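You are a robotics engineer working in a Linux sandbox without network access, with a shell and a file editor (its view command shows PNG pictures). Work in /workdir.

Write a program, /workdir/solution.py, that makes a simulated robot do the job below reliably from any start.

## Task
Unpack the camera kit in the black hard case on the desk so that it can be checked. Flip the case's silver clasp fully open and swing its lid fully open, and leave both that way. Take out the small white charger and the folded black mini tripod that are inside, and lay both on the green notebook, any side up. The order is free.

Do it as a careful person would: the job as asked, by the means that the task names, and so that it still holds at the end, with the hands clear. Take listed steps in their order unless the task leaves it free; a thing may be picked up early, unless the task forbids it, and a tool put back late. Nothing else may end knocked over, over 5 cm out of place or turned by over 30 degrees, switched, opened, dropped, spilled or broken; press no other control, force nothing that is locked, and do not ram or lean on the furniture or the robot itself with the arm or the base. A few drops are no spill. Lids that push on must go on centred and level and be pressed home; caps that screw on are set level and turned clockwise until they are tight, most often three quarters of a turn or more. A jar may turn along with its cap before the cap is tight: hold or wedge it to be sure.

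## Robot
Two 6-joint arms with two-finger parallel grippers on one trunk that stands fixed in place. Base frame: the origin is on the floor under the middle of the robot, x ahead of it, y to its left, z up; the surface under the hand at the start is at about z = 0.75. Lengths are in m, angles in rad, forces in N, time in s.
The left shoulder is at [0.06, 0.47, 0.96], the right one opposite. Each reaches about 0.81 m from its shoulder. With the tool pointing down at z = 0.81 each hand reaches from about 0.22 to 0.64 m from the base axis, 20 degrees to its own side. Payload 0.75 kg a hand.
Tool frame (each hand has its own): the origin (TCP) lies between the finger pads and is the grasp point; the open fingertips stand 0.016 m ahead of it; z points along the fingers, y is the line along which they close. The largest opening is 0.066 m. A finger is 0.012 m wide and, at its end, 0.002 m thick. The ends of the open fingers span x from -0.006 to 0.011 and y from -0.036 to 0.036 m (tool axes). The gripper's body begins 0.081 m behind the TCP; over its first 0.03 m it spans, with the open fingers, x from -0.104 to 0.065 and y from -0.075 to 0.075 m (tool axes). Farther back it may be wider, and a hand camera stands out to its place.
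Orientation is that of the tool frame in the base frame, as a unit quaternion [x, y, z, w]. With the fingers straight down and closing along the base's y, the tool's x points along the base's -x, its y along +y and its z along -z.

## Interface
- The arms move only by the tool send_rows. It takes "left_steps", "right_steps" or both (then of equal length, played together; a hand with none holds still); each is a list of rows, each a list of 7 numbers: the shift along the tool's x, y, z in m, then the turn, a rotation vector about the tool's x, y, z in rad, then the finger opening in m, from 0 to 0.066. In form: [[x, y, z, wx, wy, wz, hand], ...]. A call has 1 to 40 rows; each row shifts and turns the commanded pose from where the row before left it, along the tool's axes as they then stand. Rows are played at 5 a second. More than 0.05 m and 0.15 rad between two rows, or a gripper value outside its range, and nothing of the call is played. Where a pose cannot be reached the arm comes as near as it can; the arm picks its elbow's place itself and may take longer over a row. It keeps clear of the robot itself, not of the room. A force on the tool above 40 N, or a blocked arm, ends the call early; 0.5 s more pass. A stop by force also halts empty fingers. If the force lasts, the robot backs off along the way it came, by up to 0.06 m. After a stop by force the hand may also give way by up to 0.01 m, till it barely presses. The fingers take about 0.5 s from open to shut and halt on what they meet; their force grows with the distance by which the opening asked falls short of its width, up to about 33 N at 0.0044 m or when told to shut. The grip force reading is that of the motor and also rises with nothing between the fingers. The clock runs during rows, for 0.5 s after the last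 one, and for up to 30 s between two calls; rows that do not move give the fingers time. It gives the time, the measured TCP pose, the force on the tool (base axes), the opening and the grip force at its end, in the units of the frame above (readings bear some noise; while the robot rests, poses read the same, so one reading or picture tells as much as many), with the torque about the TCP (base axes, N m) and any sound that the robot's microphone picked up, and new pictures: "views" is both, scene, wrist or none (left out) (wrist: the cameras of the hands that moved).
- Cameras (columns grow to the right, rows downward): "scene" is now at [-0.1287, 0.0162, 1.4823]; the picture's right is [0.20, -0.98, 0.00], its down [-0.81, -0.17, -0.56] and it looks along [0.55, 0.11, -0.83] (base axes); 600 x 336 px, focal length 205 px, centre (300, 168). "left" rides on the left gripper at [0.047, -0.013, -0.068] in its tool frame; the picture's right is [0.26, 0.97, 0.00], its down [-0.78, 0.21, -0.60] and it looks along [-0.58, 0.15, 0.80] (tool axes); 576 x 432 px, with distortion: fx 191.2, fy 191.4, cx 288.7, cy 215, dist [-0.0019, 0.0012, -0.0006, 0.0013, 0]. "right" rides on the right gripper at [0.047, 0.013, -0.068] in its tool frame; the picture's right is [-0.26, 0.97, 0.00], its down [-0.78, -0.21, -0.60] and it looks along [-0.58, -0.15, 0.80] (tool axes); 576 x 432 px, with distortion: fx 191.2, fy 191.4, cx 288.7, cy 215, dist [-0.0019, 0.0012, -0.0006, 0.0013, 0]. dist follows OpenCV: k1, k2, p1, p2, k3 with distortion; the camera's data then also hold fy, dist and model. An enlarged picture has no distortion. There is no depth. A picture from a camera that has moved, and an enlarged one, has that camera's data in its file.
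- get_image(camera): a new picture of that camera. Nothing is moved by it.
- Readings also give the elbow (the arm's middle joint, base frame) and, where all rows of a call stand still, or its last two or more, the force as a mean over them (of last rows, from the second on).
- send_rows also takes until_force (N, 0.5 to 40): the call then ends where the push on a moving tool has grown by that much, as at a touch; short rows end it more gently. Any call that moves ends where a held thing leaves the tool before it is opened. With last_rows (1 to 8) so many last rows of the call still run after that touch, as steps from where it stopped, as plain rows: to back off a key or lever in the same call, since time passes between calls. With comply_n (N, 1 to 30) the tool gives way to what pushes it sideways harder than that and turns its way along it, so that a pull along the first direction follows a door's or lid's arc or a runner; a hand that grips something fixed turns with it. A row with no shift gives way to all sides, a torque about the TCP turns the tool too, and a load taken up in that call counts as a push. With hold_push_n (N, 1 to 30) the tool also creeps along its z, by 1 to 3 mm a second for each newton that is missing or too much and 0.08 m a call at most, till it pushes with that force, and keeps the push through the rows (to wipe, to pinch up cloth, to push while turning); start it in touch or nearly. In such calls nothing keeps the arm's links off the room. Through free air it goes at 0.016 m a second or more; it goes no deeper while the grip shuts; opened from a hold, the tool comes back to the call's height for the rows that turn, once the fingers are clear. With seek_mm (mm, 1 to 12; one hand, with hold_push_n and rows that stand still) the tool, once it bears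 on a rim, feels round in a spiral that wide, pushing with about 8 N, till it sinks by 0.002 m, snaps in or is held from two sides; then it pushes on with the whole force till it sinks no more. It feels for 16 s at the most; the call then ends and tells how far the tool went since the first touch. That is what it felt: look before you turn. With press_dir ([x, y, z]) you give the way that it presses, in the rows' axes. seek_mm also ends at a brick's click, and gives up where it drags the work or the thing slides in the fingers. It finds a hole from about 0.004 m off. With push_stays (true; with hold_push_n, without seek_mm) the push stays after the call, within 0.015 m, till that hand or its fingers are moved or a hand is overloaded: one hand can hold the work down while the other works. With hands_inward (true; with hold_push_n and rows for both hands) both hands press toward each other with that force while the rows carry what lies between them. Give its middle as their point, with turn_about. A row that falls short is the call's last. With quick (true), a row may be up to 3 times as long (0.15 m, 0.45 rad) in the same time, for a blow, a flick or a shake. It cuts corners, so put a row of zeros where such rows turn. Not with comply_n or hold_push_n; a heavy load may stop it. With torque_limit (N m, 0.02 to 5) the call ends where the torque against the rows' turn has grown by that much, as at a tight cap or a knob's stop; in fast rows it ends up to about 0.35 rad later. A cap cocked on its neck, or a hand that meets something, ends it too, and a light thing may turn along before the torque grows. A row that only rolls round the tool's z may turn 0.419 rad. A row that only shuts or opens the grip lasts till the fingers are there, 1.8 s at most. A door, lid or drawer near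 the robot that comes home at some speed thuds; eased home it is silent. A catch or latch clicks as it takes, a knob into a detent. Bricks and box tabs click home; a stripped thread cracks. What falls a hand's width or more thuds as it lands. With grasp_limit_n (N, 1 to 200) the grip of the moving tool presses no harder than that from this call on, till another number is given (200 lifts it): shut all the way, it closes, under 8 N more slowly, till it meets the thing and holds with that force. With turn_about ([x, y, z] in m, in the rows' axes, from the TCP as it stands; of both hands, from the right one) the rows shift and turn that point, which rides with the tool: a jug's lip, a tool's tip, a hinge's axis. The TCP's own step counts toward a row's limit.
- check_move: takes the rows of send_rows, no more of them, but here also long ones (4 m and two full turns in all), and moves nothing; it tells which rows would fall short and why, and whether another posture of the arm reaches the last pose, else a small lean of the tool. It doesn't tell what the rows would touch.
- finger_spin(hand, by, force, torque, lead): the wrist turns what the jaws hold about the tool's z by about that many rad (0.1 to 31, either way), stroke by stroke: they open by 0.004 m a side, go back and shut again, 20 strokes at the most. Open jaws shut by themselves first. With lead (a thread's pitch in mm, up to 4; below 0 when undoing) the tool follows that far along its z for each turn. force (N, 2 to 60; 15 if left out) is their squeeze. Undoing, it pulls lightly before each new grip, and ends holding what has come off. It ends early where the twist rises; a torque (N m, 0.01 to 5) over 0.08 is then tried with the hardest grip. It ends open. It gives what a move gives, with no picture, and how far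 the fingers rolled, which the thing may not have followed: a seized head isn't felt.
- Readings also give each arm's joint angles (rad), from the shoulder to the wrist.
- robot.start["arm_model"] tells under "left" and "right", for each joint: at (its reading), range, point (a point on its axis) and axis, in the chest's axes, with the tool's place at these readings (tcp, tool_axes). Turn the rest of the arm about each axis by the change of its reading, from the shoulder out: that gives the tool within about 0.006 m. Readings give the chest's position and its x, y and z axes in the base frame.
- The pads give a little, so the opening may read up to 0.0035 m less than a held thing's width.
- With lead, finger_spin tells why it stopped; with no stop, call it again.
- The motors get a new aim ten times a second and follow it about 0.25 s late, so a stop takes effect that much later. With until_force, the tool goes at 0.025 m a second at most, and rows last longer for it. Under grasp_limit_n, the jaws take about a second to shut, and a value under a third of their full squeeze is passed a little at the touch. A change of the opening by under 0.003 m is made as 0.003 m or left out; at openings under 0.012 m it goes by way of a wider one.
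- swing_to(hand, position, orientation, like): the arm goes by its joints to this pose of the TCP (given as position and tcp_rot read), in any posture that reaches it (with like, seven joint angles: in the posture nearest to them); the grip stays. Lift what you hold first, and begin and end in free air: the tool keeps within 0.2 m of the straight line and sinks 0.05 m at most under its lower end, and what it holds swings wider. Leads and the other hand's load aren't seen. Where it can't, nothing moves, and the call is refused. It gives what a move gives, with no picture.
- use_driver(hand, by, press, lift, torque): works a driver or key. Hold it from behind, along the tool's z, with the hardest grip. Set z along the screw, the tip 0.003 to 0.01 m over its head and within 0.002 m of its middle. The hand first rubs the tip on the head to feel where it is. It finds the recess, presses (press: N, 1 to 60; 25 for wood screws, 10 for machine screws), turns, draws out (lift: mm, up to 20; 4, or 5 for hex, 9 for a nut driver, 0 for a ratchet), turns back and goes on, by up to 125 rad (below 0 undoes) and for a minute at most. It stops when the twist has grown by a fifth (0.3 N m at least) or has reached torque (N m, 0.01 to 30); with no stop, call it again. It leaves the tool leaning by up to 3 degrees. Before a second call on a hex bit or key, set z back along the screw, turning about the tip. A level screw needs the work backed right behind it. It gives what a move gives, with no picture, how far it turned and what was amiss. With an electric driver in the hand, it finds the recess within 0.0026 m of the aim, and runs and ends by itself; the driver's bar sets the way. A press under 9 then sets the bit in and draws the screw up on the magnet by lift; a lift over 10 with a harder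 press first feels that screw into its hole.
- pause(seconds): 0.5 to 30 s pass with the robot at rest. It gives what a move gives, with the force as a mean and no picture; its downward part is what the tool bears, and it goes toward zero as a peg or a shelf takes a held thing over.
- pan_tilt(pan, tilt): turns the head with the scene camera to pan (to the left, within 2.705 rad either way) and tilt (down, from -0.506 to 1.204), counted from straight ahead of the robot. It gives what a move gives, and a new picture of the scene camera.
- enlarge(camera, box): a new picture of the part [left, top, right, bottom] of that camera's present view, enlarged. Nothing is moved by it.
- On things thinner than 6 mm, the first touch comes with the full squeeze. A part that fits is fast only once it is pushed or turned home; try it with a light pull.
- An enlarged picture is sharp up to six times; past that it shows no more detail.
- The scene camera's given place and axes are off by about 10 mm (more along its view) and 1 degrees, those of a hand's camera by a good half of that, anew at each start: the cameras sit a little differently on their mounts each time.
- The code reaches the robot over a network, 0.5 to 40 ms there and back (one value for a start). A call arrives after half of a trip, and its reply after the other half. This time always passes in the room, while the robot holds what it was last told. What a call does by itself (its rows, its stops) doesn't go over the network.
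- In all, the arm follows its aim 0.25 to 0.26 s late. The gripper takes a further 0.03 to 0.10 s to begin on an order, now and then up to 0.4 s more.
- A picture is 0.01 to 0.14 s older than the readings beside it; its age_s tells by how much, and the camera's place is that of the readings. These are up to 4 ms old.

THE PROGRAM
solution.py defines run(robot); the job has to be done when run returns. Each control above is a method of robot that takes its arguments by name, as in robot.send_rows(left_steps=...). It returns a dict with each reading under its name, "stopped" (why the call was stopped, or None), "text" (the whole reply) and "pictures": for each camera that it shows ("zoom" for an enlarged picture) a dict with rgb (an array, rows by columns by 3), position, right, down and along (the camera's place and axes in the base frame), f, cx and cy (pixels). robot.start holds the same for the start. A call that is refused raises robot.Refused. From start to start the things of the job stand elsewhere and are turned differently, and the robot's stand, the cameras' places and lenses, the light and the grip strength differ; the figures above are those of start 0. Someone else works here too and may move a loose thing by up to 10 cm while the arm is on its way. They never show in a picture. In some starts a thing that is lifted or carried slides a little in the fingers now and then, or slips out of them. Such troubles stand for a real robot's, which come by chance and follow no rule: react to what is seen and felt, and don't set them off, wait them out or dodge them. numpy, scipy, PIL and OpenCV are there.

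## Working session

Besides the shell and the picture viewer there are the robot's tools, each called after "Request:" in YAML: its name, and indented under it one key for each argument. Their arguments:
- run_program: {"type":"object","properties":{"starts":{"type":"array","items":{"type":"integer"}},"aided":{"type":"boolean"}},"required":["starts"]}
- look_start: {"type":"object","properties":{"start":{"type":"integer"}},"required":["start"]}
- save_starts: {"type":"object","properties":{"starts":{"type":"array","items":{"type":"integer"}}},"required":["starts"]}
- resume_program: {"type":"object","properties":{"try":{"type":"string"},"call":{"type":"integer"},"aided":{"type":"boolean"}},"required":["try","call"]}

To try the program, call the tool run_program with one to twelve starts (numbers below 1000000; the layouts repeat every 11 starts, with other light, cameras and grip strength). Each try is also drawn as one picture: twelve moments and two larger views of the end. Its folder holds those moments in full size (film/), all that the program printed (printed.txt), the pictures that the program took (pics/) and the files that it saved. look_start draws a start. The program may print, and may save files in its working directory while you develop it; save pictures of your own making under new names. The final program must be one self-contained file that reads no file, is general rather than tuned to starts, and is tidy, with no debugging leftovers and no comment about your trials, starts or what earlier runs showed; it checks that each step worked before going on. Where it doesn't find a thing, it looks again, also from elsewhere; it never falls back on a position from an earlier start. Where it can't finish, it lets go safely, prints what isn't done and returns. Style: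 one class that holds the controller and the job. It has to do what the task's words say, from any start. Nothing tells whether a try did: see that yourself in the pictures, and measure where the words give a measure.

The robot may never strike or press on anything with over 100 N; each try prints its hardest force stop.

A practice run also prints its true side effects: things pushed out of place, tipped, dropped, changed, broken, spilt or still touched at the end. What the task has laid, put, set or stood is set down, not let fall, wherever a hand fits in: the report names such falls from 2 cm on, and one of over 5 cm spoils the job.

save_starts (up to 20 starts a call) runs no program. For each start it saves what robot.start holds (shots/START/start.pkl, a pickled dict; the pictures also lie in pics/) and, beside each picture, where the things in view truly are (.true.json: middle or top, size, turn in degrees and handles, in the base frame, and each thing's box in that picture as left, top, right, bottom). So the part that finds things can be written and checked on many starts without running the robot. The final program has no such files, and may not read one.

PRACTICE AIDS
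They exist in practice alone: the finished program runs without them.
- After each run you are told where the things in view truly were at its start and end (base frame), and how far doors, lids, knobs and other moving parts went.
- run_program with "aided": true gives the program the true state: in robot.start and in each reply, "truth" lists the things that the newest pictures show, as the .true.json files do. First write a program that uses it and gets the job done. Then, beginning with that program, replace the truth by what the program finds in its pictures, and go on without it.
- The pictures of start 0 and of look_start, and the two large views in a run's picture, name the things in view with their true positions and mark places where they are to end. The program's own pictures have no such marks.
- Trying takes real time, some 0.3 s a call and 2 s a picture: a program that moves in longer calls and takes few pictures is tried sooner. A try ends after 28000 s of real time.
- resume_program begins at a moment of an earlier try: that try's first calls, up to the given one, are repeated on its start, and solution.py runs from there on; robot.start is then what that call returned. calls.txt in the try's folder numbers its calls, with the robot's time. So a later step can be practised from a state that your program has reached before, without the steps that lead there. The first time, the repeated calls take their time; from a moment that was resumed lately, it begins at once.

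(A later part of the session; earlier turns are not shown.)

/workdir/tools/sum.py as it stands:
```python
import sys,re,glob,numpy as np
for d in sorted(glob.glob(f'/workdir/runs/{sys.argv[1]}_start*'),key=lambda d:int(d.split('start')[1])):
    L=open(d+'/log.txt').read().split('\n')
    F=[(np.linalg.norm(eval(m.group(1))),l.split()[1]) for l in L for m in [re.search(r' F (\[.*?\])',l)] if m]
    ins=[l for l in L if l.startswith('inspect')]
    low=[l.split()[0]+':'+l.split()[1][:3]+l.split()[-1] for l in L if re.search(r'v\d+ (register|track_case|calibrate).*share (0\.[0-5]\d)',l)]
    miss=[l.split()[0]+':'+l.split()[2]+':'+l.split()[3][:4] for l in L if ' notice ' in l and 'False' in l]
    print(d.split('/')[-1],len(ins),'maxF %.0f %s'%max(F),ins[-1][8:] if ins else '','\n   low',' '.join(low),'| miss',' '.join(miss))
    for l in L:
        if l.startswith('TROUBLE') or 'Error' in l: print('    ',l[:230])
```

Request:
run_program:
  starts: [5600,5601,5602,5603,5604,5605,5606,5607,5608,5609,5610]

```text
start 5600: the program ran to its end; ended at 438 s after 333 calls; force stops 0; side effects: none; picture: runs/032_start5600/film.png
truly, at the start (base frame, m): hard case clasp middle [0.36, 0.047, 0.826], turned to 0.0 degrees (shut 0.0, open 100.0); hard case lid middle [0.36, 0.149, 0.849], turned to -0.0 degrees (shut 0.0, open 115.0); notebook middle [0.326, -0.221, 0.756], turned 159.0 degrees; hard case middle [0.36, 0.146, 0.789], turned 0.0 degrees
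truly, at the end (base frame, m): hard case clasp middle [0.369, 0.043, 0.808], turned to 100.0 degrees (shut 0.0, open 100.0); hard case lid middle [0.378, 0.31, 0.909], turned to 115.0 degrees (shut 0.0, open 115.0); plug charger middle [0.331, -0.163, 0.775], turned -16.0 degrees; notebook middle [0.326, -0.221, 0.756], turned 159.0 degrees; folded mini tripod middle [0.273, -0.265, 0.775], turned -165.0 degrees; rear tripod leg middle [0.329, -0.253, 0.778], turned to -0.0 degrees (shut 0.0, open 55.0); front tripod leg middle [0.326, -0.241, 0.783], turned to -0.0 degrees (shut 0.0, open 55.0); lower tripod leg middle [0.326, -0.243, 0.769], turned to -0.0 degrees (shut 0.0, open 55.0); hard case middle [0.373, 0.151, 0.789], turned -2.0 degrees
truly, parts that move: hard case clasp turns from 0 (shut) to 100 (open) degrees: 0 at the start, 0 to 100 on the way, 100 at the end; hard case lid turns from 0 (shut) to 115 (open) degrees: -0 at the start, -0 to 115 on the way, 115 at the end; cable drawer slides from 0 (shut) to 312 (open) mm: 0 at the start, 0 to 0 on the way, 0 at the end; pencil drawer slides from 0 (shut) to 312 (open) mm: 0 at the start, 0 to 0 on the way, 0 at the end; front tripod leg turns from 0 (shut) to 55 (open) degrees: -0 at the start, -0 to 0.1 on the way, -0 at the end; rear tripod leg turns from 0 (shut) to 55 (open) degrees: -0 at the start, -0 to -0 on the way, -0 at the end; lower tripod leg turns from 0 (shut) to 55 (open) degrees: -0 at the start, -0 to -0 on the way, -0 at the end
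done

start 5601: the program ran to its end; ended at 490 s after 374 calls; force stops 0; side effects: none; picture: runs/032_start5601/film.png
truly, at the start (base frame, m): hard case clasp middle [0.36, -0.003, 0.826], turned to 0.0 degrees (shut 0.0, open 100.0); hard case lid middle [0.36, 0.099, 0.849], turned to -0.0 degrees (shut 0.0, open 115.0); notebook middle [0.397, -0.291, 0.756], turned -7.0 degrees; hard case middle [0.36, 0.096, 0.789], turned 0.0 degrees
truly, at the end (base frame, m): hard case clasp middle [0.364, -0.009, 0.808], turned to 100.0 degrees (shut 0.0, open 100.0); hard case lid middle [0.371, 0.258, 0.909], turned to 115.0 degrees (shut 0.0, open 115.0); plug charger middle [0.38, -0.228, 0.775], turned 89.0 degrees; notebook middle [0.397, -0.291, 0.756], turned -7.0 degrees; folded mini tripod middle [0.369, -0.351, 0.775], turned -136.0 degrees; front tripod leg middle [0.403, -0.304, 0.783], turned to -0.0 degrees (shut 0.0, open 55.0); rear tripod leg middle [0.412, -0.313, 0.778], turned to -0.0 degrees (shut 0.0, open 55.0); lower tripod leg middle [0.404, -0.305, 0.769], turned to -0.0 degrees (shut 0.0, open 55.0)
truly, parts that move: hard case clasp turns from 0 (shut) to 100 (open) degrees: 0 at the start, 0 to 100 on the way, 100 at the end; hard case lid turns from 0 (shut) to 115 (open) degrees: -0 at the start, -0 to 115 on the way, 115 at the end; cable drawer slides from 0 (shut) to 312 (open) mm: 0 at the start, 0 to 0 on the way, 0 at the end; pencil drawer slides from 0 (shut) to 312 (open) mm: 0 at the start, 0 to 0 on the way, 0 at the end; front tripod leg turns from 0 (shut) to 55 (open) degrees: -0 at the start, -0 to -0 on the way, -0 at the end; rear tripod leg turns from 0 (shut) to 55 (open) degrees: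 -0 at the start, -0 to -0 on the way, -0 at the end; lower tripod leg turns from 0 (shut) to 55 (open) degrees: -0 at the start, -0 to 0.2 on the way, -0 at the end; top desk drawer slides from 0 (shut) to 343 (open) mm: 0 at the start, 0 to 0 on the way, 0 at the end
unpack: the right hand was stopped: stopped in row 7 (right hand): the held thing left the tool; the commanded pose is now the measured one
done

start 5602: the program ran to its end; ended at 457 s after 338 calls; force stops 0; side effects: none; picture: runs/032_start5602/film.png
truly, at the start (base frame, m): hard case clasp middle [0.36, 0.047, 0.826], turned to 0.0 degrees (shut 0.0, open 100.0); hard case lid middle [0.36, 0.149, 0.849], turned to -0.0 degrees (shut 0.0, open 115.0); notebook middle [0.364, -0.16, 0.756], turned -124.0 degrees; hard case middle [0.36, 0.146, 0.789], turned 0.0 degrees
truly, at the end (base frame, m): hard case clasp middle [0.363, 0.041, 0.808], turned to 100.0 degrees (shut 0.0, open 100.0); hard case lid middle [0.38, 0.307, 0.909], turned to 115.0 degrees (shut 0.0, open 115.0); plug charger middle [0.313, -0.165, 0.775], turned -30.0 degrees; notebook middle [0.364, -0.16, 0.756], turned -124.0 degrees; folded mini tripod middle [0.37, -0.141, 0.775], turned 107.0 degrees; rear tripod leg middle [0.385, -0.196, 0.778], turned to -0.0 degrees (shut 0.0, open 55.0); front tripod leg middle [0.397, -0.192, 0.783], turned to -0.0 degrees (shut 0.0, open 55.0); lower tripod leg middle [0.395, -0.193, 0.769], turned to 0.0 degrees (shut 0.0, open 55.0); hard case middle [0.37, 0.149, 0.789], turned -4.0 degrees
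truly, parts that move: hard case clasp turns from 0 (shut) to 100 (open) degrees: 0 at the start, 0 to 100 on the way, 100 at the end; hard case lid turns from 0 (shut) to 115 (open) degrees: -0 at the start, -0 to 115 on the way, 115 at the end; cable drawer slides from 0 (shut) to 312 (open) mm: 0 at the start, 0 to 0 on the way, 0 at the end; pencil drawer slides from 0 (shut) to 312 (open) mm: 0 at the start, 0 to 0 on the way, 0 at the end; front tripod leg turns from 0 (shut) to 55 (open) degrees: -0 at the start, -0 to -0 on the way, -0 at the end; rear tripod leg turns from 0 (shut) to 55 (open) degrees: -0 at the start, -0 to -0 on the way, -0 at the end; lower tripod leg turns from 0 (shut) to 55 (open) degrees: -0 at the start, -0 to 0.2 on the way, 0 at the end
done

start 5603: the program ran to its end; ended at 507 s after 386 calls; force stops 0; side effects: none; picture: runs/032_start5603/film.png
truly, at the start (base frame, m): hard case clasp middle [0.36, 0.047, 0.826], turned to 0.0 degrees (shut 0.0, open 100.0); hard case lid middle [0.36, 0.149, 0.849], turned to -0.0 degrees (shut 0.0, open 115.0); notebook middle [0.36, -0.249, 0.756], turned -139.0 degrees; hard case middle [0.36, 0.146, 0.789], turned 0.0 degrees
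truly, at the end (base frame, m): hard case clasp middle [0.369, 0.059, 0.808], turned to 100.0 degrees (shut 0.0, open 100.0); hard case lid middle [0.349, 0.325, 0.909], turned to 115.0 degrees (shut 0.0, open 115.0); plug charger middle [0.312, -0.235, 0.775], turned -45.0 degrees; notebook middle [0.36, -0.249, 0.756], turned -139.0 degrees; folded mini tripod middle [0.37, -0.22, 0.775], turned 123.0 degrees; rear tripod leg middle [0.398, -0.27, 0.778], turned to -0.0 degrees (shut 0.0, open 55.0); front tripod leg middle [0.409, -0.263, 0.783], turned to -0.0 degrees (shut 0.0, open 55.0); lower tripod leg middle [0.407, -0.264, 0.769], turned to -0.0 degrees (shut 0.0, open 55.0); hard case middle [0.361, 0.167, 0.789], turned 4.0 degrees
truly, parts that move: hard case clasp turns from 0 (shut) to 100 (open) degrees: 0 at the start, 0 to 100 on the way, 100 at the end; hard case lid turns from 0 (shut) to 115 (open) degrees: -0 at the start, -0 to 115 on the way, 115 at the end; cable drawer slides from 0 (shut) to 312 (open) mm: 0 at the start, 0 to 0 on the way, 0 at the end; pencil drawer slides from 0 (shut) to 312 (open) mm: 0 at the start, 0 to 0 on the way, 0 at the end; front tripod leg turns from 0 (shut) to 55 (open) degrees: -0 at the start, -0 to -0 on the way, -0 at the end; rear tripod leg turns from 0 (shut) to 55 (open) degrees: -0 at the start, -0 to -0 on the way, -0 at the end; lower tripod leg turns from 0 (shut) to 55 (open) degrees: -0 at the start, -0 to 0.1 on the way, -0 at the end
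unpack: the charger has moved
done

start 5604: the program ran to its end; ended at 501 s after 377 calls; force stops 0; side effects: none; picture: runs/032_start5604/film.png
truly, at the start (base frame, m): hard case clasp middle [0.41, 0.047, 0.826], turned to 0.0 degrees (shut 0.0, open 100.0); hard case lid middle [0.41, 0.149, 0.849], turned to -0.0 degrees (shut 0.0, open 115.0); notebook middle [0.345, -0.189, 0.756], turned -21.0 degrees; hard case middle [0.41, 0.146, 0.789], turned 0.0 degrees
truly, at the end (base frame, m): hard case clasp middle [0.414, 0.041, 0.808], turned to 100.0 degrees (shut 0.0, open 100.0); hard case lid middle [0.41, 0.308, 0.909], turned to 115.0 degrees (shut 0.0, open 115.0); plug charger middle [0.405, -0.14, 0.775], turned -13.0 degrees; notebook middle [0.351, -0.179, 0.756], turned -22.0 degrees; folded mini tripod middle [0.331, -0.154, 0.775], turned 105.0 degrees; rear tripod leg middle [0.342, -0.21, 0.778], turned to -0.0 degrees (shut 0.0, open 55.0); front tripod leg middle [0.355, -0.206, 0.783], turned to -0.0 degrees (shut 0.0, open 55.0); lower tripod leg middle [0.353, -0.207, 0.769], turned to -0.0 degrees (shut 0.0, open 55.0); hard case middle [0.413, 0.15, 0.789], turned 1.0 degrees
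truly, parts that move: hard case clasp turns from 0 (shut) to 100 (open) degrees: 0 at the start, 0 to 100 on the way, 100 at the end; hard case lid turns from 0 (shut) to 115 (open) degrees: -0 at the start, -0 to 115 on the way, 115 at the end; cable drawer slides from 0 (shut) to 312 (open) mm: 0 at the start, 0 to 0 on the way, 0 at the end; pencil drawer slides from 0 (shut) to 312 (open) mm: 0 at the start, 0 to 0 on the way, 0 at the end; front tripod leg turns from 0 (shut) to 55 (open) degrees: -0 at the start, -0 to -0 on the way, -0 at the end; rear tripod leg turns from 0 (shut) to 55 (open) degrees: -0 at the start, -0 to -0 on the way, -0 at the end; lower tripod leg turns from 0 (shut) to 55 (open) degrees: -0 at the start, -0 to 0.2 on the way, -0 at the end; top desk drawer slides from 0 (shut) to 343 (open) mm: 0 at the start, 0 to 0 on the way, 0 at the end
unpack: the charger has moved
done

start 5605: the program ran to its end; ended at 436 s after 333 calls; force stops 0; side effects: none; picture: runs/032_start5605/film.png
truly, at the start (base frame, m): hard case clasp middle [0.36, 0.047, 0.826], turned to 0.0 degrees (shut 0.0, open 100.0); hard case lid middle [0.36, 0.149, 0.849], turned to -0.0 degrees (shut 0.0, open 115.0); notebook middle [0.305, -0.18, 0.756], turned -169.0 degrees; hard case middle [0.36, 0.146, 0.789], turned 0.0 degrees
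truly, at the end (base frame, m): hard case clasp middle [0.363, 0.043, 0.808], turned to 100.0 degrees (shut 0.0, open 100.0); hard case lid middle [0.376, 0.31, 0.909], turned to 115.0 degrees (shut 0.0, open 115.0); plug charger middle [0.3, -0.234, 0.775], turned 15.0 degrees; notebook middle [0.305, -0.18, 0.756], turned -169.0 degrees; folded mini tripod middle [0.26, -0.13, 0.775], turned 153.0 degrees; rear tripod leg middle [0.309, -0.158, 0.778], turned to -0.0 degrees (shut 0.0, open 55.0); front tripod leg middle [0.315, -0.146, 0.783], turned to -0.0 degrees (shut 0.0, open 55.0); lower tripod leg middle [0.314, -0.148, 0.769], turned to -0.0 degrees (shut 0.0, open 55.0); hard case middle [0.369, 0.151, 0.789], turned -3.0 degrees
truly, parts that move: hard case clasp turns from 0 (shut) to 100 (open) degrees: 0 at the start, 0 to 100 on the way, 100 at the end; hard case lid turns from 0 (shut) to 115 (open) degrees: -0 at the start, -0 to 115 on the way, 115 at the end; cable drawer slides from 0 (shut) to 312 (open) mm: 0 at the start, 0 to 0 on the way, 0 at the end; pencil drawer slides from 0 (shut) to 312 (open) mm: 0 at the start, 0 to 0 on the way, 0 at the end; front tripod leg turns from 0 (shut) to 55 (open) degrees: -0 at the start, -0 to -0 on the way, -0 at the end; rear tripod leg turns from 0 (shut) to 55 (open) degrees: -0 at the start, -0 to -0 on the way, -0 at the end; lower tripod leg turns from 0 (shut) to 55 (open) degrees: -0 at the start, -0 to 0.2 on the way, -0 at the end
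done

start 5606: the program ran to its end; ended at 480 s after 360 calls; force stops 0; side effects: none; picture: runs/032_start5606/film.png
truly, at the start (base frame, m): hard case clasp middle [0.36, -0.003, 0.826], turned to 0.0 degrees (shut 0.0, open 100.0); hard case lid middle [0.36, 0.099, 0.849], turned to -0.0 degrees (shut 0.0, open 115.0); notebook middle [0.318, -0.336, 0.756], turned -144.0 degrees; hard case middle [0.36, 0.096, 0.789], turned 0.0 degrees
truly, at the end (base frame, m): hard case clasp middle [0.364, -0.009, 0.808], turned to 100.0 degrees (shut 0.0, open 100.0); hard case lid middle [0.36, 0.258, 0.909], turned to 115.0 degrees (shut 0.0, open 115.0); plug charger middle [0.312, -0.286, 0.775], turned -60.0 degrees; notebook middle [0.318, -0.336, 0.756], turned -144.0 degrees; folded mini tripod middle [0.278, -0.337, 0.775], turned 136.0 degrees; front tripod leg middle [0.325, -0.369, 0.783], turned to -0.0 degrees (shut 0.0, open 55.0); rear tripod leg middle [0.316, -0.379, 0.778], turned to -0.0 degrees (shut 0.0, open 55.0); lower tripod leg middle [0.324, -0.371, 0.769], turned to 0.0 degrees (shut 0.0, open 55.0)
truly, parts that move: hard case clasp turns from 0 (shut) to 100 (open) degrees: 0 at the start, 0 to 100 on the way, 100 at the end; hard case lid turns from 0 (shut) to 115 (open) degrees: -0 at the start, -0 to 115 on the way, 115 at the end; cable drawer slides from 0 (shut) to 312 (open) mm: 0 at the start, 0 to 0 on the way, 0 at the end; pencil drawer slides from 0 (shut) to 312 (open) mm: 0 at the start, 0 to 0 on the way, 0 at the end; front tripod leg turns from 0 (shut) to 55 (open) degrees: -0 at the start, -0 to -0 on the way, -0 at the end; rear tripod leg turns from 0 (shut) to 55 (open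) degrees: -0 at the start, -0 to -0 on the way, -0 at the end; lower tripod leg turns from 0 (shut) to 55 (open) degrees: -0 at the start, -0 to 0.2 on the way, 0 at the end; top desk drawer slides from 0 (shut) to 343 (open) mm: 0 at the start, 0 to 0 on the way, 0 at the end
unpack: the fingers missed the charger
done

start 5607: the program ran to its end; ended at 441 s after 347 calls; force stops 0; side effects: none; picture: runs/032_start5607/film.png
truly, at the start (base frame, m): hard case clasp middle [0.36, -0.003, 0.826], turned to 0.0 degrees (shut 0.0, open 100.0); hard case lid middle [0.36, 0.099, 0.849], turned to -0.0 degrees (shut 0.0, open 115.0); notebook middle [0.344, -0.303, 0.756], turned 131.0 degrees; hard case middle [0.36, 0.096, 0.789], turned 0.0 degrees
truly, at the end (base frame, m): hard case clasp middle [0.364, -0.01, 0.808], turned to 100.0 degrees (shut 0.0, open 100.0); hard case lid middle [0.361, 0.257, 0.909], turned to 115.0 degrees (shut 0.0, open 115.0); plug charger middle [0.289, -0.31, 0.775], turned 45.0 degrees; notebook middle [0.344, -0.303, 0.756], turned 131.0 degrees; folded mini tripod middle [0.357, -0.339, 0.775], turned -133.0 degrees; front tripod leg middle [0.389, -0.291, 0.783], turned to -0.0 degrees (shut 0.0, open 55.0); rear tripod leg middle [0.398, -0.3, 0.778], turned to -0.0 degrees (shut 0.0, open 55.0); lower tripod leg middle [0.39, -0.293, 0.769], turned to -0.0 degrees (shut 0.0, open 55.0)
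truly, parts that move: hard case clasp turns from 0 (shut) to 100 (open) degrees: 0 at the start, 0 to 100 on the way, 100 at the end; hard case lid turns from 0 (shut) to 115 (open) degrees: -0 at the start, -0 to 115 on the way, 115 at the end; cable drawer slides from 0 (shut) to 312 (open) mm: 0 at the start, 0 to 0 on the way, 0 at the end; pencil drawer slides from 0 (shut) to 312 (open) mm: 0 at the start, 0 to 0 on the way, 0 at the end; front tripod leg turns from 0 (shut) to 55 (open) degrees: -0 at the start, -0 to -0 on the way, -0 at the end; lower tripod leg turns from 0 (shut) to 55 (open) degrees: -0 at the start, -0 to 0.2 on the way, -0 at the end; rear tripod leg turns from 0 (shut) to 55 (open) degrees: -0 at the start, -0 to -0 on the way, -0 at the end; top desk drawer slides from 0 (shut) to 343 (open) mm: 0 at the start, 0 to 0 on the way, 0 at the end
unpack: the charger has moved
done

start 5608: the program ran to its end; ended at 467 s after 370 calls; force stops 0; side effects: none; picture: runs/032_start5608/film.png
truly, at the start (base frame, m): hard case clasp middle [0.36, -0.003, 0.826], turned to 0.0 degrees (shut 0.0, open 100.0); hard case lid middle [0.36, 0.099, 0.849], turned to -0.0 degrees (shut 0.0, open 115.0); notebook middle [0.3, -0.221, 0.756], turned -21.0 degrees; hard case middle [0.36, 0.096, 0.789], turned 0.0 degrees
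truly, at the end (base frame, m): hard case clasp middle [0.363, -0.011, 0.808], turned to 100.0 degrees (shut 0.0, open 100.0); hard case lid middle [0.361, 0.256, 0.909], turned to 115.0 degrees (shut 0.0, open 115.0); plug charger middle [0.258, -0.262, 0.775], turned -104.0 degrees; notebook middle [0.3, -0.221, 0.756], turned -22.0 degrees; folded mini tripod middle [0.332, -0.183, 0.775], turned 76.0 degrees; front tripod leg middle [0.328, -0.241, 0.783], turned to -0.0 degrees (shut 0.0, open 55.0); rear tripod leg middle [0.316, -0.238, 0.778], turned to -0.0 degrees (shut 0.0, open 55.0); lower tripod leg middle [0.326, -0.241, 0.769], turned to 0.0 degrees (shut 0.0, open 55.0)
truly, parts that move: hard case clasp turns from 0 (shut) to 100 (open) degrees: 0 at the start, 0 to 100 on the way, 100 at the end; hard case lid turns from 0 (shut) to 115 (open) degrees: -0 at the start, -0 to 115 on the way, 115 at the end; cable drawer slides from 0 (shut) to 312 (open) mm: 0 at the start, 0 to 0 on the way, 0 at the end; pencil drawer slides from 0 (shut) to 312 (open) mm: 0 at the start, 0 to 0 on the way, 0 at the end; front tripod leg turns from 0 (shut) to 55 (open) degrees: -0 at the start, -0 to 0.1 on the way, -0 at the end; lower tripod leg turns from 0 (shut) to 55 (open) degrees: -0 at the start, -0 to 0.1 on the way, 0 at the end; rear tripod leg turns from 0 (shut) to 55 (open) degrees: -0 at the start, -0 to -0 on the way, -0 at the end; top desk drawer slides from 0 (shut) to 343 (open) mm: 0 at the start, 0 to 0 on the way, 0 at the end
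unpack: the right hand was stopped: stopped in row 8 (right hand): the held thing left the tool; the commanded pose is now the measured one
done

start 5609: the program ran to its end; ended at 364 s after 279 calls; force stops 0; side effects: none; picture: runs/032_start5609/film.png
truly, at the start (base frame, m): hard case clasp middle [0.36, 0.047, 0.826], turned to 0.0 degrees (shut 0.0, open 100.0); hard case lid middle [0.36, 0.149, 0.849], turned to -0.0 degrees (shut 0.0, open 115.0); notebook middle [0.295, -0.085, 0.756], turned -170.0 degrees; hard case middle [0.36, 0.146, 0.789], turned 0.0 degrees
truly, at the end (base frame, m): hard case clasp middle [0.366, 0.045, 0.808], turned to 100.0 degrees (shut 0.0, open 100.0); hard case lid middle [0.36, 0.312, 0.909], turned to 115.0 degrees (shut 0.0, open 115.0); plug charger middle [0.327, -0.131, 0.775], turned 105.0 degrees; notebook middle [0.295, -0.085, 0.756], turned -170.0 degrees; folded mini tripod middle [0.312, -0.037, 0.775], turned -14.0 degrees; hard case middle [0.364, 0.153, 0.789], turned 1.0 degrees
truly, parts that move: hard case clasp turns from 0 (shut) to 100 (open) degrees: 0 at the start, 0 to 100 on the way, 100 at the end; hard case lid turns from 0 (shut) to 115 (open) degrees: -0 at the start, -0 to 115 on the way, 115 at the end; cable drawer slides from 0 (shut) to 312 (open) mm: 0 at the start, 0 to 0 on the way, 0 at the end; pencil drawer slides from 0 (shut) to 312 (open) mm: 0 at the start, 0 to 0 on the way, 0 at the end; front tripod leg turns from 0 (shut) to 55 (open) degrees: -0 at the start, -0 to -0 on the way, -0 at the end; lower tripod leg turns from 0 (shut) to 55 (open) degrees: -0 at the start, -0 to 0.1 on the way, -0 at the end; rear tripod leg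 turns from 0 (shut) to 55 (open) degrees: -0 at the start, -0 to -0 on the way, -0 at the end
done

start 5610: the program ran to its end; ended at 428 s after 320 calls; force stops 0; side effects: none; picture: runs/032_start5610/film.png
truly, at the start (base frame, m): hard case clasp middle [0.36, -0.003, 0.826], turned to 0.0 degrees (shut 0.0, open 100.0); hard case lid middle [0.36, 0.099, 0.849], turned to -0.0 degrees (shut 0.0, open 115.0); notebook middle [0.327, -0.307, 0.756], turned -88.0 degrees; hard case middle [0.36, 0.096, 0.789], turned 0.0 degrees
truly, at the end (base frame, m): hard case clasp middle [0.363, -0.01, 0.808], turned to 100.0 degrees (shut 0.0, open 100.0); hard case lid middle [0.36, 0.257, 0.909], turned to 115.0 degrees (shut 0.0, open 115.0); plug charger middle [0.283, -0.34, 0.775], turned 0.0 degrees; notebook middle [0.327, -0.307, 0.756], turned -88.0 degrees; folded mini tripod middle [0.309, -0.281, 0.775], turned 165.0 degrees; rear tripod leg middle [0.364, -0.298, 0.778], turned to -0.0 degrees (shut 0.0, open 55.0); front tripod leg middle [0.367, -0.286, 0.783], turned to -0.0 degrees (shut 0.0, open 55.0); lower tripod leg middle [0.366, -0.288, 0.769], turned to -0.0 degrees (shut 0.0, open 55.0)
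truly, parts that move: hard case clasp turns from 0 (shut) to 100 (open) degrees: 0 at the start, 0 to 100 on the way, 100 at the end; hard case lid turns from 0 (shut) to 115 (open) degrees: -0 at the start, -0 to 115 on the way, 115 at the end; cable drawer slides from 0 (shut) to 312 (open) mm: 0 at the start, 0 to 0 on the way, 0 at the end; pencil drawer slides from 0 (shut) to 312 (open) mm: 0 at the start, 0 to 0 on the way, 0 at the end; front tripod leg turns from 0 (shut) to 55 (open) degrees: -0 at the start, -0 to -0 on the way, -0 at the end; rear tripod leg turns from 0 (shut) to 55 (open) degrees: -0 at the start, -0 to -0 on the way, -0 at the end; lower tripod leg turns from 0 (shut) to 55 (open) degrees: -0 at the start, -0 to 0.2 on the way, -0 at the end; top desk drawer slides from 0 (shut) to 343 (open) mm: 0 at the start, 0 to 0 on the way, 0 at the end
done
```

```bash
cd /workdir && wc -l src/core.py src/dev.py && python tools/sum.py 032
```

```text
 1232 src/core.py
  195 src/dev.py
 1427 total
032_start5600 7 maxF 24 set_down [] case [372.2 159.4  -0.4   0. ] lid 115.6 clasp 100 {'charger': 0.031, 'tripod': 0.019} 
   low v043:reg0.29 v074:reg0.54 v076:reg0.45 | miss v066:glance:trip
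032_start5601 8 maxF 27 carry [] case [388.3 118.4   0.    0. ] lid 115.5 clasp 96 {'tripod': 0.021, 'charger': 0.028} 
   low v013:tra0.56 v043:reg0.52 v076:reg0.35 v087:reg0.00 | miss v059:glance:trip v066:glance:trip
     TROUBLE unpack RuntimeError('the right hand was stopped: stopped in row 7 (right hand): the held thing left the tool; the commanded pose is now the measured one') ['unpack', 'carry', 'carry', 'move', 'move', 'stroke', 'stroke', 'd
032_start5602 7 maxF 27 pick [] case [352.  138.9  -3.7   0. ] lid 113.3 clasp 98 {'tripod': 0.025, 'charger': 0.024} 
   low v041:reg0.59 v043:reg0.44 v076:reg0.44 | miss 
032_start5603 8 maxF 23 set_down [] case [341.9 176.7   4.1   0. ] lid 113.3 clasp 100 {'tripod': 0.025, 'charger': 0.029} 
   low  | miss v079:glance:trip v080:glance:trip
     TROUBLE unpack RuntimeError('the charger has moved') ['unpack', 'pick', 'pick']
032_start5604 8 maxF 27 carry [] case [403.3 143.    1.5   0. ] lid 114.3 clasp 98 {'charger': 0.028, 'tripod': 0.027} 
   low v022:reg0.59 v043:reg0.00 v050:reg0.00 v052:reg0.00 v084:reg0.35 v086:reg0.28 | miss v070:glance:trip v076:glance:trip
     TROUBLE unpack RuntimeError('the charger has moved') ['unpack', 'pick', 'pick']
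032_start5605 7 maxF 35 pick [] case [391.9 157.5  -3.    0. ] lid 113.8 clasp 100 {'charger': 0.03, 'tripod': 0.017} 
   low v041:reg0.58 v043:reg0.35 v074:reg0.50 v076:reg0.40 | miss 
032_start5606 8 maxF 29 carry [] case [390.8 107.7   1.9   0. ] lid 116.3 clasp 100 {'charger': 0.026, 'tripod': 0.027} 
   low v013:tra0.57 v043:reg0.50 v053:reg0.52 v086:reg0.57 | miss v045:glance:char v046:glance:char v069:glance:trip v076:glance:trip
     TROUBLE unpack RuntimeError('the fingers missed the charger') ['unpack', 'pick', 'pick']
032_start5607 8 maxF 32 carry [] case [378.5  92.8   0.9   0. ] lid 114.8 clasp 100 {'tripod': 0.024, 'charger': 0.027} 
   low v013:tra0.58 v022:reg0.57 v041:reg0.37 v043:reg0.33 v050:reg0.57 v052:reg0.00 v083:reg0.58 v085:reg0.00 | miss v069:glance:trip v075:glance:trip
     TROUBLE unpack RuntimeError('the charger has moved') ['unpack', 'pick', 'pick']
032_start5608 8 maxF 29 carry [] case [354.   97.2  -0.1   0. ] lid 113.7 clasp 100 {'tripod': 0.032, 'charger': 0.026} 
   low v013:tra0.59 v051:reg0.00 v053:reg0.00 v086:reg0.36 | miss v046:glance:char
     TROUBLE unpack RuntimeError('the right hand was stopped: stopped in row 8 (right hand): the held thing left the tool; the commanded pose is now the measured one') ['unpack', 'carry', 'carry', 'move', 'move', 'stroke', 'stroke', 'd
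032_start5609 6 maxF 22 open_clasp [] case [358.7 154.    2.3   0. ] lid 114.5 clasp 98 {'tripod': 0.016, 'charger': 0.022} 
   low v022:reg0.56 | miss v067:glance:trip
032_start5610 7 maxF 27 carry [] case [364.6  99.4   0.9   0. ] lid 113.8 clasp 100 {'charger': 0.028, 'tripod': 0.021} 
   low v013:tra0.58 v076:reg0.58 | miss v059:glance:trip v060:glance:trip v066:glance:trip
```

```bash
cd /workdir && sed -n 1,420p src/core.py
```

```text
"""Open the camera case and lay its charger and tripod on the green notebook.

The head camera finds the things and checks every step. Before a hand touches anything, its own
camera fits a model of the case to correct the hand's pose. The right hand opens the clasp and
lifts the lid, the left one swings the lid open. An item that no one hand can take from the case
to the notebook is set down on a bare part of the desk, where the other hand picks it up.
"""
from itertools import islice, product

import cv2
import numpy as np
from scipy.ndimage import distance_transform_edt, map_coordinates
from scipy.spatial.transform import Rotation

HANDS = ("left", "right")
OTHER = {"left": "right", "right": "left"}
ITEMS = ("charger", "tripod")
TRIES = {"clasp": 5, "lid": 5, "charger": 10, "tripod": 10}
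X, Y, Z = np.eye(3)
DESK = 0.75

# The arms: level reach with the tool down, sag at rest, and each joint's reading minus its
# command after a move down and after a move up its range.
REACH = 0.595
SAG = 0.008
JOINT_LAG = np.array([[2, 26, 0, 6, 0, 3, 0], [-2, -8, 0, -4, 0, -2, 0]]) / 1000
PARK = {"left": np.array([0.27, 0.42, 1.10]), "right": np.array([0.27, -0.42, 1.10])}
CARRY = 0.114  # How high over the desk an item clears the case.
BEARING = 15  # An upward force that is more than the joints' friction.

# The gripper, in tool axes. TAPER lists a finger's distance from its tip, half width and thickness.
WIDE = 0.066
WRIST = 0.2
TIP = np.array([0.0026, 0.0, 0.016])
TAPER = np.array([(0, 5, 2), (12, 8, 7), (24, 12, 13), (35, 15, 18), (47, 19, 22), (58, 23, 25), (69, 28, 27),
                  (80, 30, 28)]) / 1000

# The case, in its own axes: origin under its middle, y from the clasp to the hinge.
HALF = np.array([0.0572, 0.0946])
CORNER, WALL = 0.019, 0.003
FLOOR, RIM, TOP = 0.004, 0.079, 0.1055
HINGE = np.array([0.0, 0.096, RIM])
PIVOT = np.array([0.0, -0.100, 0.063])
LID_OPEN, CLASP_OPEN = 115, 100

# Half length, half width and height of the loose things, in each way that they can lie; their own x runs along them.
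BOOK = np.array([0.105, 0.074, 0.013])
SIZES = {"notebook": [BOOK],
         "charger": np.array([[0.021, 0.018, 0.024], [0.021, 0.012, 0.036], [0.018, 0.012, 0.042]]),
         "tripod": np.array([[0.058, 0.012, 0.025]])}
RING = -0.0135  # Where the bright ring sits between the tripod's head and its legs.
SEAT = np.array([0.05, 0.028])  # The first item lies this far off the notebook's middle, to leave room for the second.

# The grid on which each loose thing is searched, and the least score at which it counts as found.
CELL = {"notebook": 0.007, "charger": 0.004, "tripod": 0.00125}
LEAST = {"notebook": 0.4, "charger": 0.42, "tripod": 0.44}


def turn(vector):
    return Rotation.from_rotvec(vector).as_matrix()


def spin(axis, degrees):
    return turn(axis * np.radians(degrees))


def rotvec(matrix):
    return Rotation.from_matrix(matrix).as_rotvec()


def frame(along, closing):
    """Tool axes for fingers that point along one direction and close along another."""
    return np.column_stack([np.cross(closing, along), closing, along])


def put(points, spot):
    """From the axes of a spot (x, y, yaw, height over the desk) to the base frame."""
    return np.asarray(points) @ turn(Z * spot[2]).T + [spot[0], spot[1], DESK + spot[3]]


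def spread(points, spots):
    """Level points, given in the axes of a spot, on the desk at each of several spots."""
    along, across = np.transpose(points)[:2]
    x, y, yaw = (spots[..., index, None] for index in range(3))
    return np.stack(np.broadcast_arrays(x + along * np.cos(yaw) - across * np.sin(yaw),
                                        y + along * np.sin(yaw) + across * np.cos(yaw), DESK), -1)


def local(points, spot):
    """From the base frame to the axes of a spot."""
    return (np.asarray(points) - [spot[0], spot[1], DESK + spot[3]]) @ turn(Z * spot[2])


def outside(points, half, corner=0.0):
    """Level distance of points from a rectangle with round corners; below zero within it."""
    beyond = np.abs(points[..., :2]) - half[:2] + corner
    return np.linalg.norm(np.maximum(beyond, 0), axis=-1) + np.minimum(beyond.max(-1), 0) - corner


DOWN = frame(-Z, Y)


class Unpacker:
    """Controller of both arms and the job of unpacking the case."""

    def __init__(self, robot):
        self.robot = robot
        self.state = robot.start
        self.chest = np.array(robot.start["chest position"])
        self.arm = {hand: {key: np.array(value, float) for key, value in robot.start["arm_model"][hand].items()}
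                    for hand in HANDS}
        self.goal = {hand: self.joints(hand) for hand in HANDS}
        self.aim = {hand: self.reading(hand) for hand in HANDS}
        self.trim = {hand: np.zeros(3) for hand in HANDS}
        self.way = {hand: np.full(7, 0.5) for hand in HANDS}
        self.grip = {hand: WIDE for hand in HANDS}
        self.parked = set()
        self.mount, self.shift, self.twist, self.doubt, self.sighted = {}, {}, {}, {}, {}
        for hand in HANDS:
            self.forget(hand)
        self.scene, self.head_shift, self.front = None, np.zeros(3), 0.0
        self.case, self.lid, self.clasp = None, 0, 0
        self.spot, self.size = {}, {name: sizes[0] for name, sizes in SIZES.items()}
        self.in_sight, self.laid = set(), set()
        self.held = None
        self.undone = ["clasp", "lid", *ITEMS]

    # ------------------------------------------------------------------- arms

    def joints(self, hand):
        return np.array(self.state[hand + "_joint angles"])

    def reading(self, hand):
        return np.array(self.state[hand + "_position"]), Rotation.from_quat(self.state[hand + "_tcp_rot"]).as_matrix()

    def pose(self, hand):
        """Where the tool really is: its reading, corrected by what its camera saw."""
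        place, axes = self.reading(hand)
        return place + self.shift[hand], self.twist[hand] @ axes

    def forget(self, hand):
        """Drop the correction of a hand's pose."""
        self.shift[hand], self.twist[hand] = np.zeros(3), np.eye(3)
        self.doubt[hand] = np.diag([0.014, 0.014, 0.008] + [0.045] * 3) ** 2
        self.sighted[hand] = self.reading(hand)

    def spare(self, hand, spots):
        """How much of its reach a hand has left at these spots."""
        shoulder = self.chest + self.arm[hand]["point"][0] + self.shift[hand]
        return REACH - np.linalg.norm(spots[..., :2] - shoulder[:2], axis=-1)

    def nearer(self, spot):
        return max(HANDS, key=lambda hand: self.spare(hand, spot))

    def forward(self, hand, joints):
        """Tool place, tool axes and Jacobian at these joint angles."""
        arm = self.arm[hand]
        axes, origin, points, lines = np.eye(3), self.chest, [], []
        for point, axis, step in zip(arm["point"], arm["axis"], turn(arm["axis"] * (joints - arm["at"])[:, None])):
            points.append(axes @ point + origin)
            lines.append(axes @ axis)
            origin = origin + axes @ (point - step @ point)
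            axes = axes @ step
        place = axes @ arm["tcp"] + origin
        jacobian = np.vstack([np.cross(lines, place - np.array(points)).T, np.transpose(lines)])
        return place, Rotation.from_matrix(axes @ arm["tool_axes"].T).as_matrix(), jacobian

    def inverse(self, hand, place, axes, joints):
        """Joint angles near the given ones that read as this pose, or None."""
        low, high = self.arm[hand]["range"].T
        weight = np.array([1, 1, 1, 0.2, 0.2, 0.2])
        for _ in range(25):
            now, now_axes, jacobian = self.forward(hand, joints)
            miss = np.r_[place - now, rotvec(axes @ now_axes.T)] * weight
            if np.abs(miss).max() < 5e-5:
                return joints
            jacobian = jacobian * weight[:, None]
            step = jacobian.T @ np.linalg.solve(jacobian @ jacobian.T + 1e-5 * np.eye(6), miss)
            joints = np.clip(joints + step * min(1, 0.5 / np.abs(step).max()), low + 0.06 * (high > low),
                             high - 0.03 * (high > low))
        return None

    def plan(self, hand, poses, step=0.035):
        """Joint angles along straight lines through real tool poses, or None if out of reach."""
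        joints, path = self.goal[hand], []
        place, axes, _ = self.forward(hand, joints)
        for to_place, to_axes in poses:
            to_place, to_axes = to_place - self.shift[hand], self.twist[hand].T @ to_axes
            swing = rotvec(to_axes @ axes.T)
            count = int(max(np.linalg.norm(to_place - place), np.linalg.norm(swing) / 3.5) / step) + 1
            for part in np.arange(1, count + 1) / count:
                joints = self.inverse(hand, place + part * (to_place - place), turn(part * swing) @ axes, joints)
                if joints is None:
                    return None
                path.append(joints)
            place, axes = to_place, to_axes
        return path

    def reaches(self, hand, poses):
        return self.plan(hand, poses, step=0.1) is not None

    def allows(self, hand, poses):
        """Whether real tool poses are in reach also by the robot's own check, which minds its body."""
        if not self.reaches(hand, poses):
            return False
        rows, (place, axes) = [], self.aim[hand]
        for to_place, to_axes in poses:
            to_place, to_axes = to_place - self.shift[hand], self.twist[hand].T @ to_axes
            rows.append(np.r_[axes.T @ (to_place - place), rotvec(axes.T @ to_axes), self.grip[hand]].tolist())
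            place, axes = to_place, to_axes
        return "fall short" not in self.robot.check_move(**{hand + "_steps": rows})["text"]

    def drive(self, hand, path, rest=2):
        """Play a joint path, leading each joint by its friction."""
        rows = []
        for joints in path:
            way = self.way[hand] = np.clip(self.way[hand] + (joints - self.goal[hand]) / 0.002, 0, 1)
            self.goal[hand] = joints
            place, axes, _ = self.forward(hand, joints - (1 - way) * JOINT_LAG[0] - way * JOINT_LAG[1])
            place = place + self.trim[hand]
            last, last_axes = self.aim[hand]
            swing = rotvec(last_axes.T @ axes)
            count = int(max(np.linalg.norm(place - last) / 0.048, np.linalg.norm(swing) / 0.145)) + 1
            for part in np.arange(count) / count:
                step = (last_axes @ turn(part * swing)).T @ (place - last) / count
                rows.append([*step.tolist(), *(swing / count).tolist(), self.grip[hand]])
            self.aim[hand] = place, axes
            self.parked.discard(hand)
        rows += [[0.0] * 6 + [self.grip[hand]]] * rest
        for first in range(0, len(rows), 40):
            self.state = self.robot.send_rows(**{hand + "_steps": rows[first:first + 40]}, views="none")
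            if self.state["stopped"]:
                self.goal[hand], self.aim[hand] = self.joints(hand), self.reading(hand)
                raise RuntimeError(f"the {hand} hand was stopped: {self.state['stopped']}")

    def stroke(self, hand, poses, step=0.008):
        """Go through real tool poses, so many metres a row, whatever the hand meets."""
        path = self.plan(hand, poses, step)
        if path is None:
            raise RuntimeError(f"a pose is out of the {hand} arm's reach")
        self.drive(hand, path)

    def move(self, hand, poses, step=0.035):
        """Go through real tool poses in free air and settle onto the last one."""
        if hand in self.parked and self.reaches(hand, [self.detour(hand, *poses[0]), *poses]):
            poses = [self.detour(hand, *poses[0]), *poses]
        self.stroke(hand, poses, step)
        goal = self.goal[hand]
        for _ in range(2):
            miss = poses[-1][0] - self.pose(hand)[0]
            if np.linalg.norm(miss) < 0.002:
                break
            self.trim[hand] = np.clip(self.trim[hand] + 0.8 * miss, -0.03, 0.03)
            self.goal[hand] = np.where(np.abs(self.joints(hand) - goal) > 0.004, self.joints(hand), goal)
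            self.drive(hand, [goal], rest=3)

    def set_grip(self, hand, opening):
        if opening != self.grip[hand]:
            self.grip[hand] = float(opening)
            self.drive(hand, [], rest=4)

    @staticmethod
    def detour(hand, place, axes):
        """A pose high over the open lid, between a pose at work and the hand's parking place."""
        return np.r_[0.6 * place[:2] + 0.4 * PARK[hand][:2], 1.08], axes

    def park(self, hand):
        """Lift the hand and swing it aside, out of the head camera's view of the desk."""
        if hand in self.parked:
            return
        place, axes = self.pose(hand)
        if place[2] < 1.03:
            for pose in (self.detour(hand, place, axes), self.detour(hand, place, DOWN), (place + 0.08 * Z, axes)):
                if self.reaches(hand, [pose]):
                    self.stroke(hand, [pose], step=0.035)
                    break
        joints = self.inverse(hand, PARK[hand], DOWN, self.arm[hand]["at"])
        self.state = self.robot.swing_to(hand=hand, position=PARK[hand].tolist(), like=joints.tolist(),
                                         orientation=Rotation.from_matrix(DOWN).as_quat().tolist())
        self.goal[hand], self.aim[hand] = self.joints(hand), (PARK[hand], DOWN)
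        self.trim[hand] = SAG * Z
        self.set_grip(hand, WIDE)
        self.parked.add(hand)

    # ----------------------------------------------------------------- shapes

    @staticmethod
    def slab(half, corner, levels):
        """Points around a box with round corners; levels are pairs of height and inset."""
        arc = np.linspace(0, np.pi / 2, 6)
        quarter = np.column_stack([np.cos(arc), np.sin(arc)])
        return np.array([(sx * x, sy * y, z) for z, inset in levels for sx in (1, -1) for sy in (1, -1)
                         for x, y in half - corner + (corner - inset) * quarter])

    @staticmethod
    def fingers(opening, length):
        """Corner points of the last stretch of both fingers, in tool axes."""
        tip = np.array([(x, y, 16) for x in (-2.2, 7.4) for y in (0, 1.7)]) / 1000
        root = np.array([(x, y, -19) for x in (-14.6, 14.4) for y in (3.4, 17.6)]) / 1000
        finger = np.vstack([tip, tip + (root - tip) * length / 0.035]) + Y * opening / 2
        return [finger, finger * [1, -1, 1]]

    @staticmethod
    def skin(opening, gap=0.0):
        """Points on the front of the gripper's body and around the fingers as they close by a gap, in tool axes."""
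        flanks = [(x * width, side * (opening / 2 + y), TIP[2] - back)
                  for back, width, thickness in TAPER for x, y, side in product((-1, 0, 1), (-gap, thickness), (-1, 1))]
        rail = [(x, y, -0.077) for x in (-0.02, 0.02) for y in np.linspace(-0.075, 0.075, 9)]
        mounts = [(x, y, -0.081) for x in (-0.104, -0.06, 0.065) for y in (-0.025, 0.025)]
        return np.array(flanks + rail + mounts)

    def gripper(self, hand):
        """Fingers and body of a hand as convex point sets in the base frame."""
        place, axes = self.pose(hand)
        body = np.array([(x, y, z) for x in (-0.08, 0.06) for y in (-0.07, 0.07) for z in (-0.075, -0.2)])
        return [part @ axes.T + place for part in self.fingers(self.state[hand + "_opening"], 0.08) + [body]]

    def load(self):
        """Points around the held item, in tool axes."""
        _, name, grasp = self.held
        size, origin = self.size[name], np.zeros(4)
        place, axes = self.grasp_pose(name, origin, grasp)
        return (put(self.slab(size[:2] + 0.005, 0.003, [(-0.003, 0), (size[2] + 0.003, 0)]), origin) - place) @ axes

    def at_case(self, tip, axes):
        """The tool pose that puts the fingertips at a point and attitude given in the case's axes."""
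        axes = turn(Z * self.case[2]) @ axes
        return put(tip, self.case) - axes @ TIP, axes

    def case_parts(self, lid):
        """Body, lid and clasp as convex point sets in the base frame, with the lid at this angle."""
        arc = [(1 - np.sin(a), 1 - np.cos(a)) for a in np.linspace(0, np.pi / 2, 4)]
        body = self.slab(HALF, CORNER, [(0.025 * up, 0.0075 * inward) for up, inward in arc] + [(RIM, 0)])
        cover = self.slab(HALF, CORNER, [(TOP - 0.0065 * down, 0.0065 * inward) for down, inward in arc] + [(RIM, 0)])
        clasp = np.array([(x, y, z) for x in (-0.013, 0.013)
                          for y, z in ((-0.004, -0.002), (0.002, -0.002), (0.004, 0.027), (-0.009, 0.027))])
        return [put(part, self.case) for part in
                (body, (cover - HINGE) @ spin(X, -lid).T + HINGE, clasp @ spin(X, self.clasp).T + PIVOT)]

    def thing_parts(self, name, size):
        """A loose thing as convex point sets in its own axes."""
        half, height = size[:2], size[2]
        if name == "notebook":
            return [self.slab(half, 0.003, [(0, 0), (height, 0)])]
        if name == "charger":
            return [self.slab(half, 0.006, [(0, 0.003), (0.004, 0), (height - 0.004, 0), (height, 0.003)])]
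        legs, hub = [(-11, 13), (56, 13)], [(-36, 7), (-30, 14), (-10, 14)]
        ball = [(-59, 4), (-55, 8.5), (-49, 10), (-43, 7), (-35, 4)]
        around = np.linspace(0, 2 * np.pi, 12, endpoint=False)
        return [np.array([(x, radius * np.cos(a), 13 + radius * np.sin(a)) for x, radius in rod for a in around]) / 1000
                for rod in (legs, hub, ball)]

    @staticmethod
    def footprint(size, spots):
        """Points around an item's foot at each of these spots."""
        return spread(np.array(list(product((-1, -0.5, 0, 0.5, 1), (-1, 1)))) * size[:2], spots)

    def in_case(self, spot):
        return outside(local([*spot[:2], DESK], self.case), HALF) < 0

    def room_on_notebook(self, name, spots):
        return -outside(local(self.footprint(self.size[name], spots), self.spot["notebook"]), BOOK).max(-1)

    def level_at(self, spot):
        """The height over the desk of what an item at this spot lies on."""
        if self.in_case(spot):
            return FLOOR
        within = -outside(local([*spot[:2], DESK], self.spot["notebook"]), BOOK)
        return BOOK[2] * np.clip(0.5 + within / 0.04, 0, 1)

    def clearance(self, points, name, inside):
        """The least distance of points, in the open case or out of it, from the case and the other item."""
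        own = local(points, self.case)
        wall = outside(own, HALF, CORNER)
        lid = (own - HINGE) @ spin(X, -LID_OPEN) + HINGE
        clasp = own - PIVOT + [0, 0.013, 0.006]
        over_rim = own[..., 2] - RIM + 0.4 * np.maximum(wall, 0) * inside
        gaps = [np.maximum(-wall - WALL if inside else wall, over_rim),
                np.maximum(outside(lid, HALF), np.abs(lid[..., 2] - (TOP + RIM) / 2) - (TOP - RIM) / 2),
                np.maximum(outside(clasp, np.array([0.015, 0.016])), np.abs(clasp[..., 2]) - 0.009)]
        for other in set(ITEMS) & set(self.spot) - {name}:
            near = local(points, self.spot[other])
            gaps.append(np.maximum(outside(near, self.size[other]), near[..., 2] - self.size[other][2]))
        return np.min(gaps, axis=(0, -1))

    def headroom(self, feet, name, inside):
        """The clearance of an item with these points at its foot, both where it lies and when lifted to the clasp."""
        return np.minimum(self.clearance(feet, name, inside), self.clearance(feet + 0.057 * Z, name, inside))

    # --------------------------------------------------------------- pictures

    @staticmethod
    def project(picture, points):
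        offset = np.asarray(points) - picture["position"]
        depth = np.maximum(offset @ picture["along"], 0.004)
        x, y = offset @ picture["right"] / depth, offset @ picture["down"] / depth
        k1, k2, p1, p2 = picture.get("dist", np.zeros(4))[:4]
        u, v = np.clip(x, -1.6, 1.6), np.clip(y, -1.6, 1.6)
        r2 = u * u + v * v
        gain = 1 + k1 * r2 + k2 * r2 * r2
        x, y = x * gain + 2 * p1 * u * v + p2 * (r2 + 2 * u * u), y * gain + 2 * p2 * u * v + p1 * (r2 + 2 * v * v)
        return np.stack([picture["cx"] + picture["f"] * x,
                         picture["cy"] + picture.get("fy", picture["f"]) * y], -1) - 0.5

    @staticmethod
    def sample(image, pixels):
        return map_coordinates(image, [pixels[..., 1], pixels[..., 0]], order=1, mode="nearest")

    @staticmethod
    def evidence(picture, name):
        """An image that is low on the named thing and rises by about 0.1 or more across its outline."""
        rgb = cv2.GaussianBlur(picture["rgb"].astype(np.float32), (0, 0), 0.8)
        red, green, blue = np.moveaxis(rgb, 2, 0)
        light = rgb.mean(2)
        level = np.percentile(light, 70) + 1
        if name == "case":
            return (np.abs(red - green) + 0.3 * np.maximum(0, light - 1.5 * level)) / level
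        if name == "clasp":
            return -blue / level
        if name == "notebook":
```

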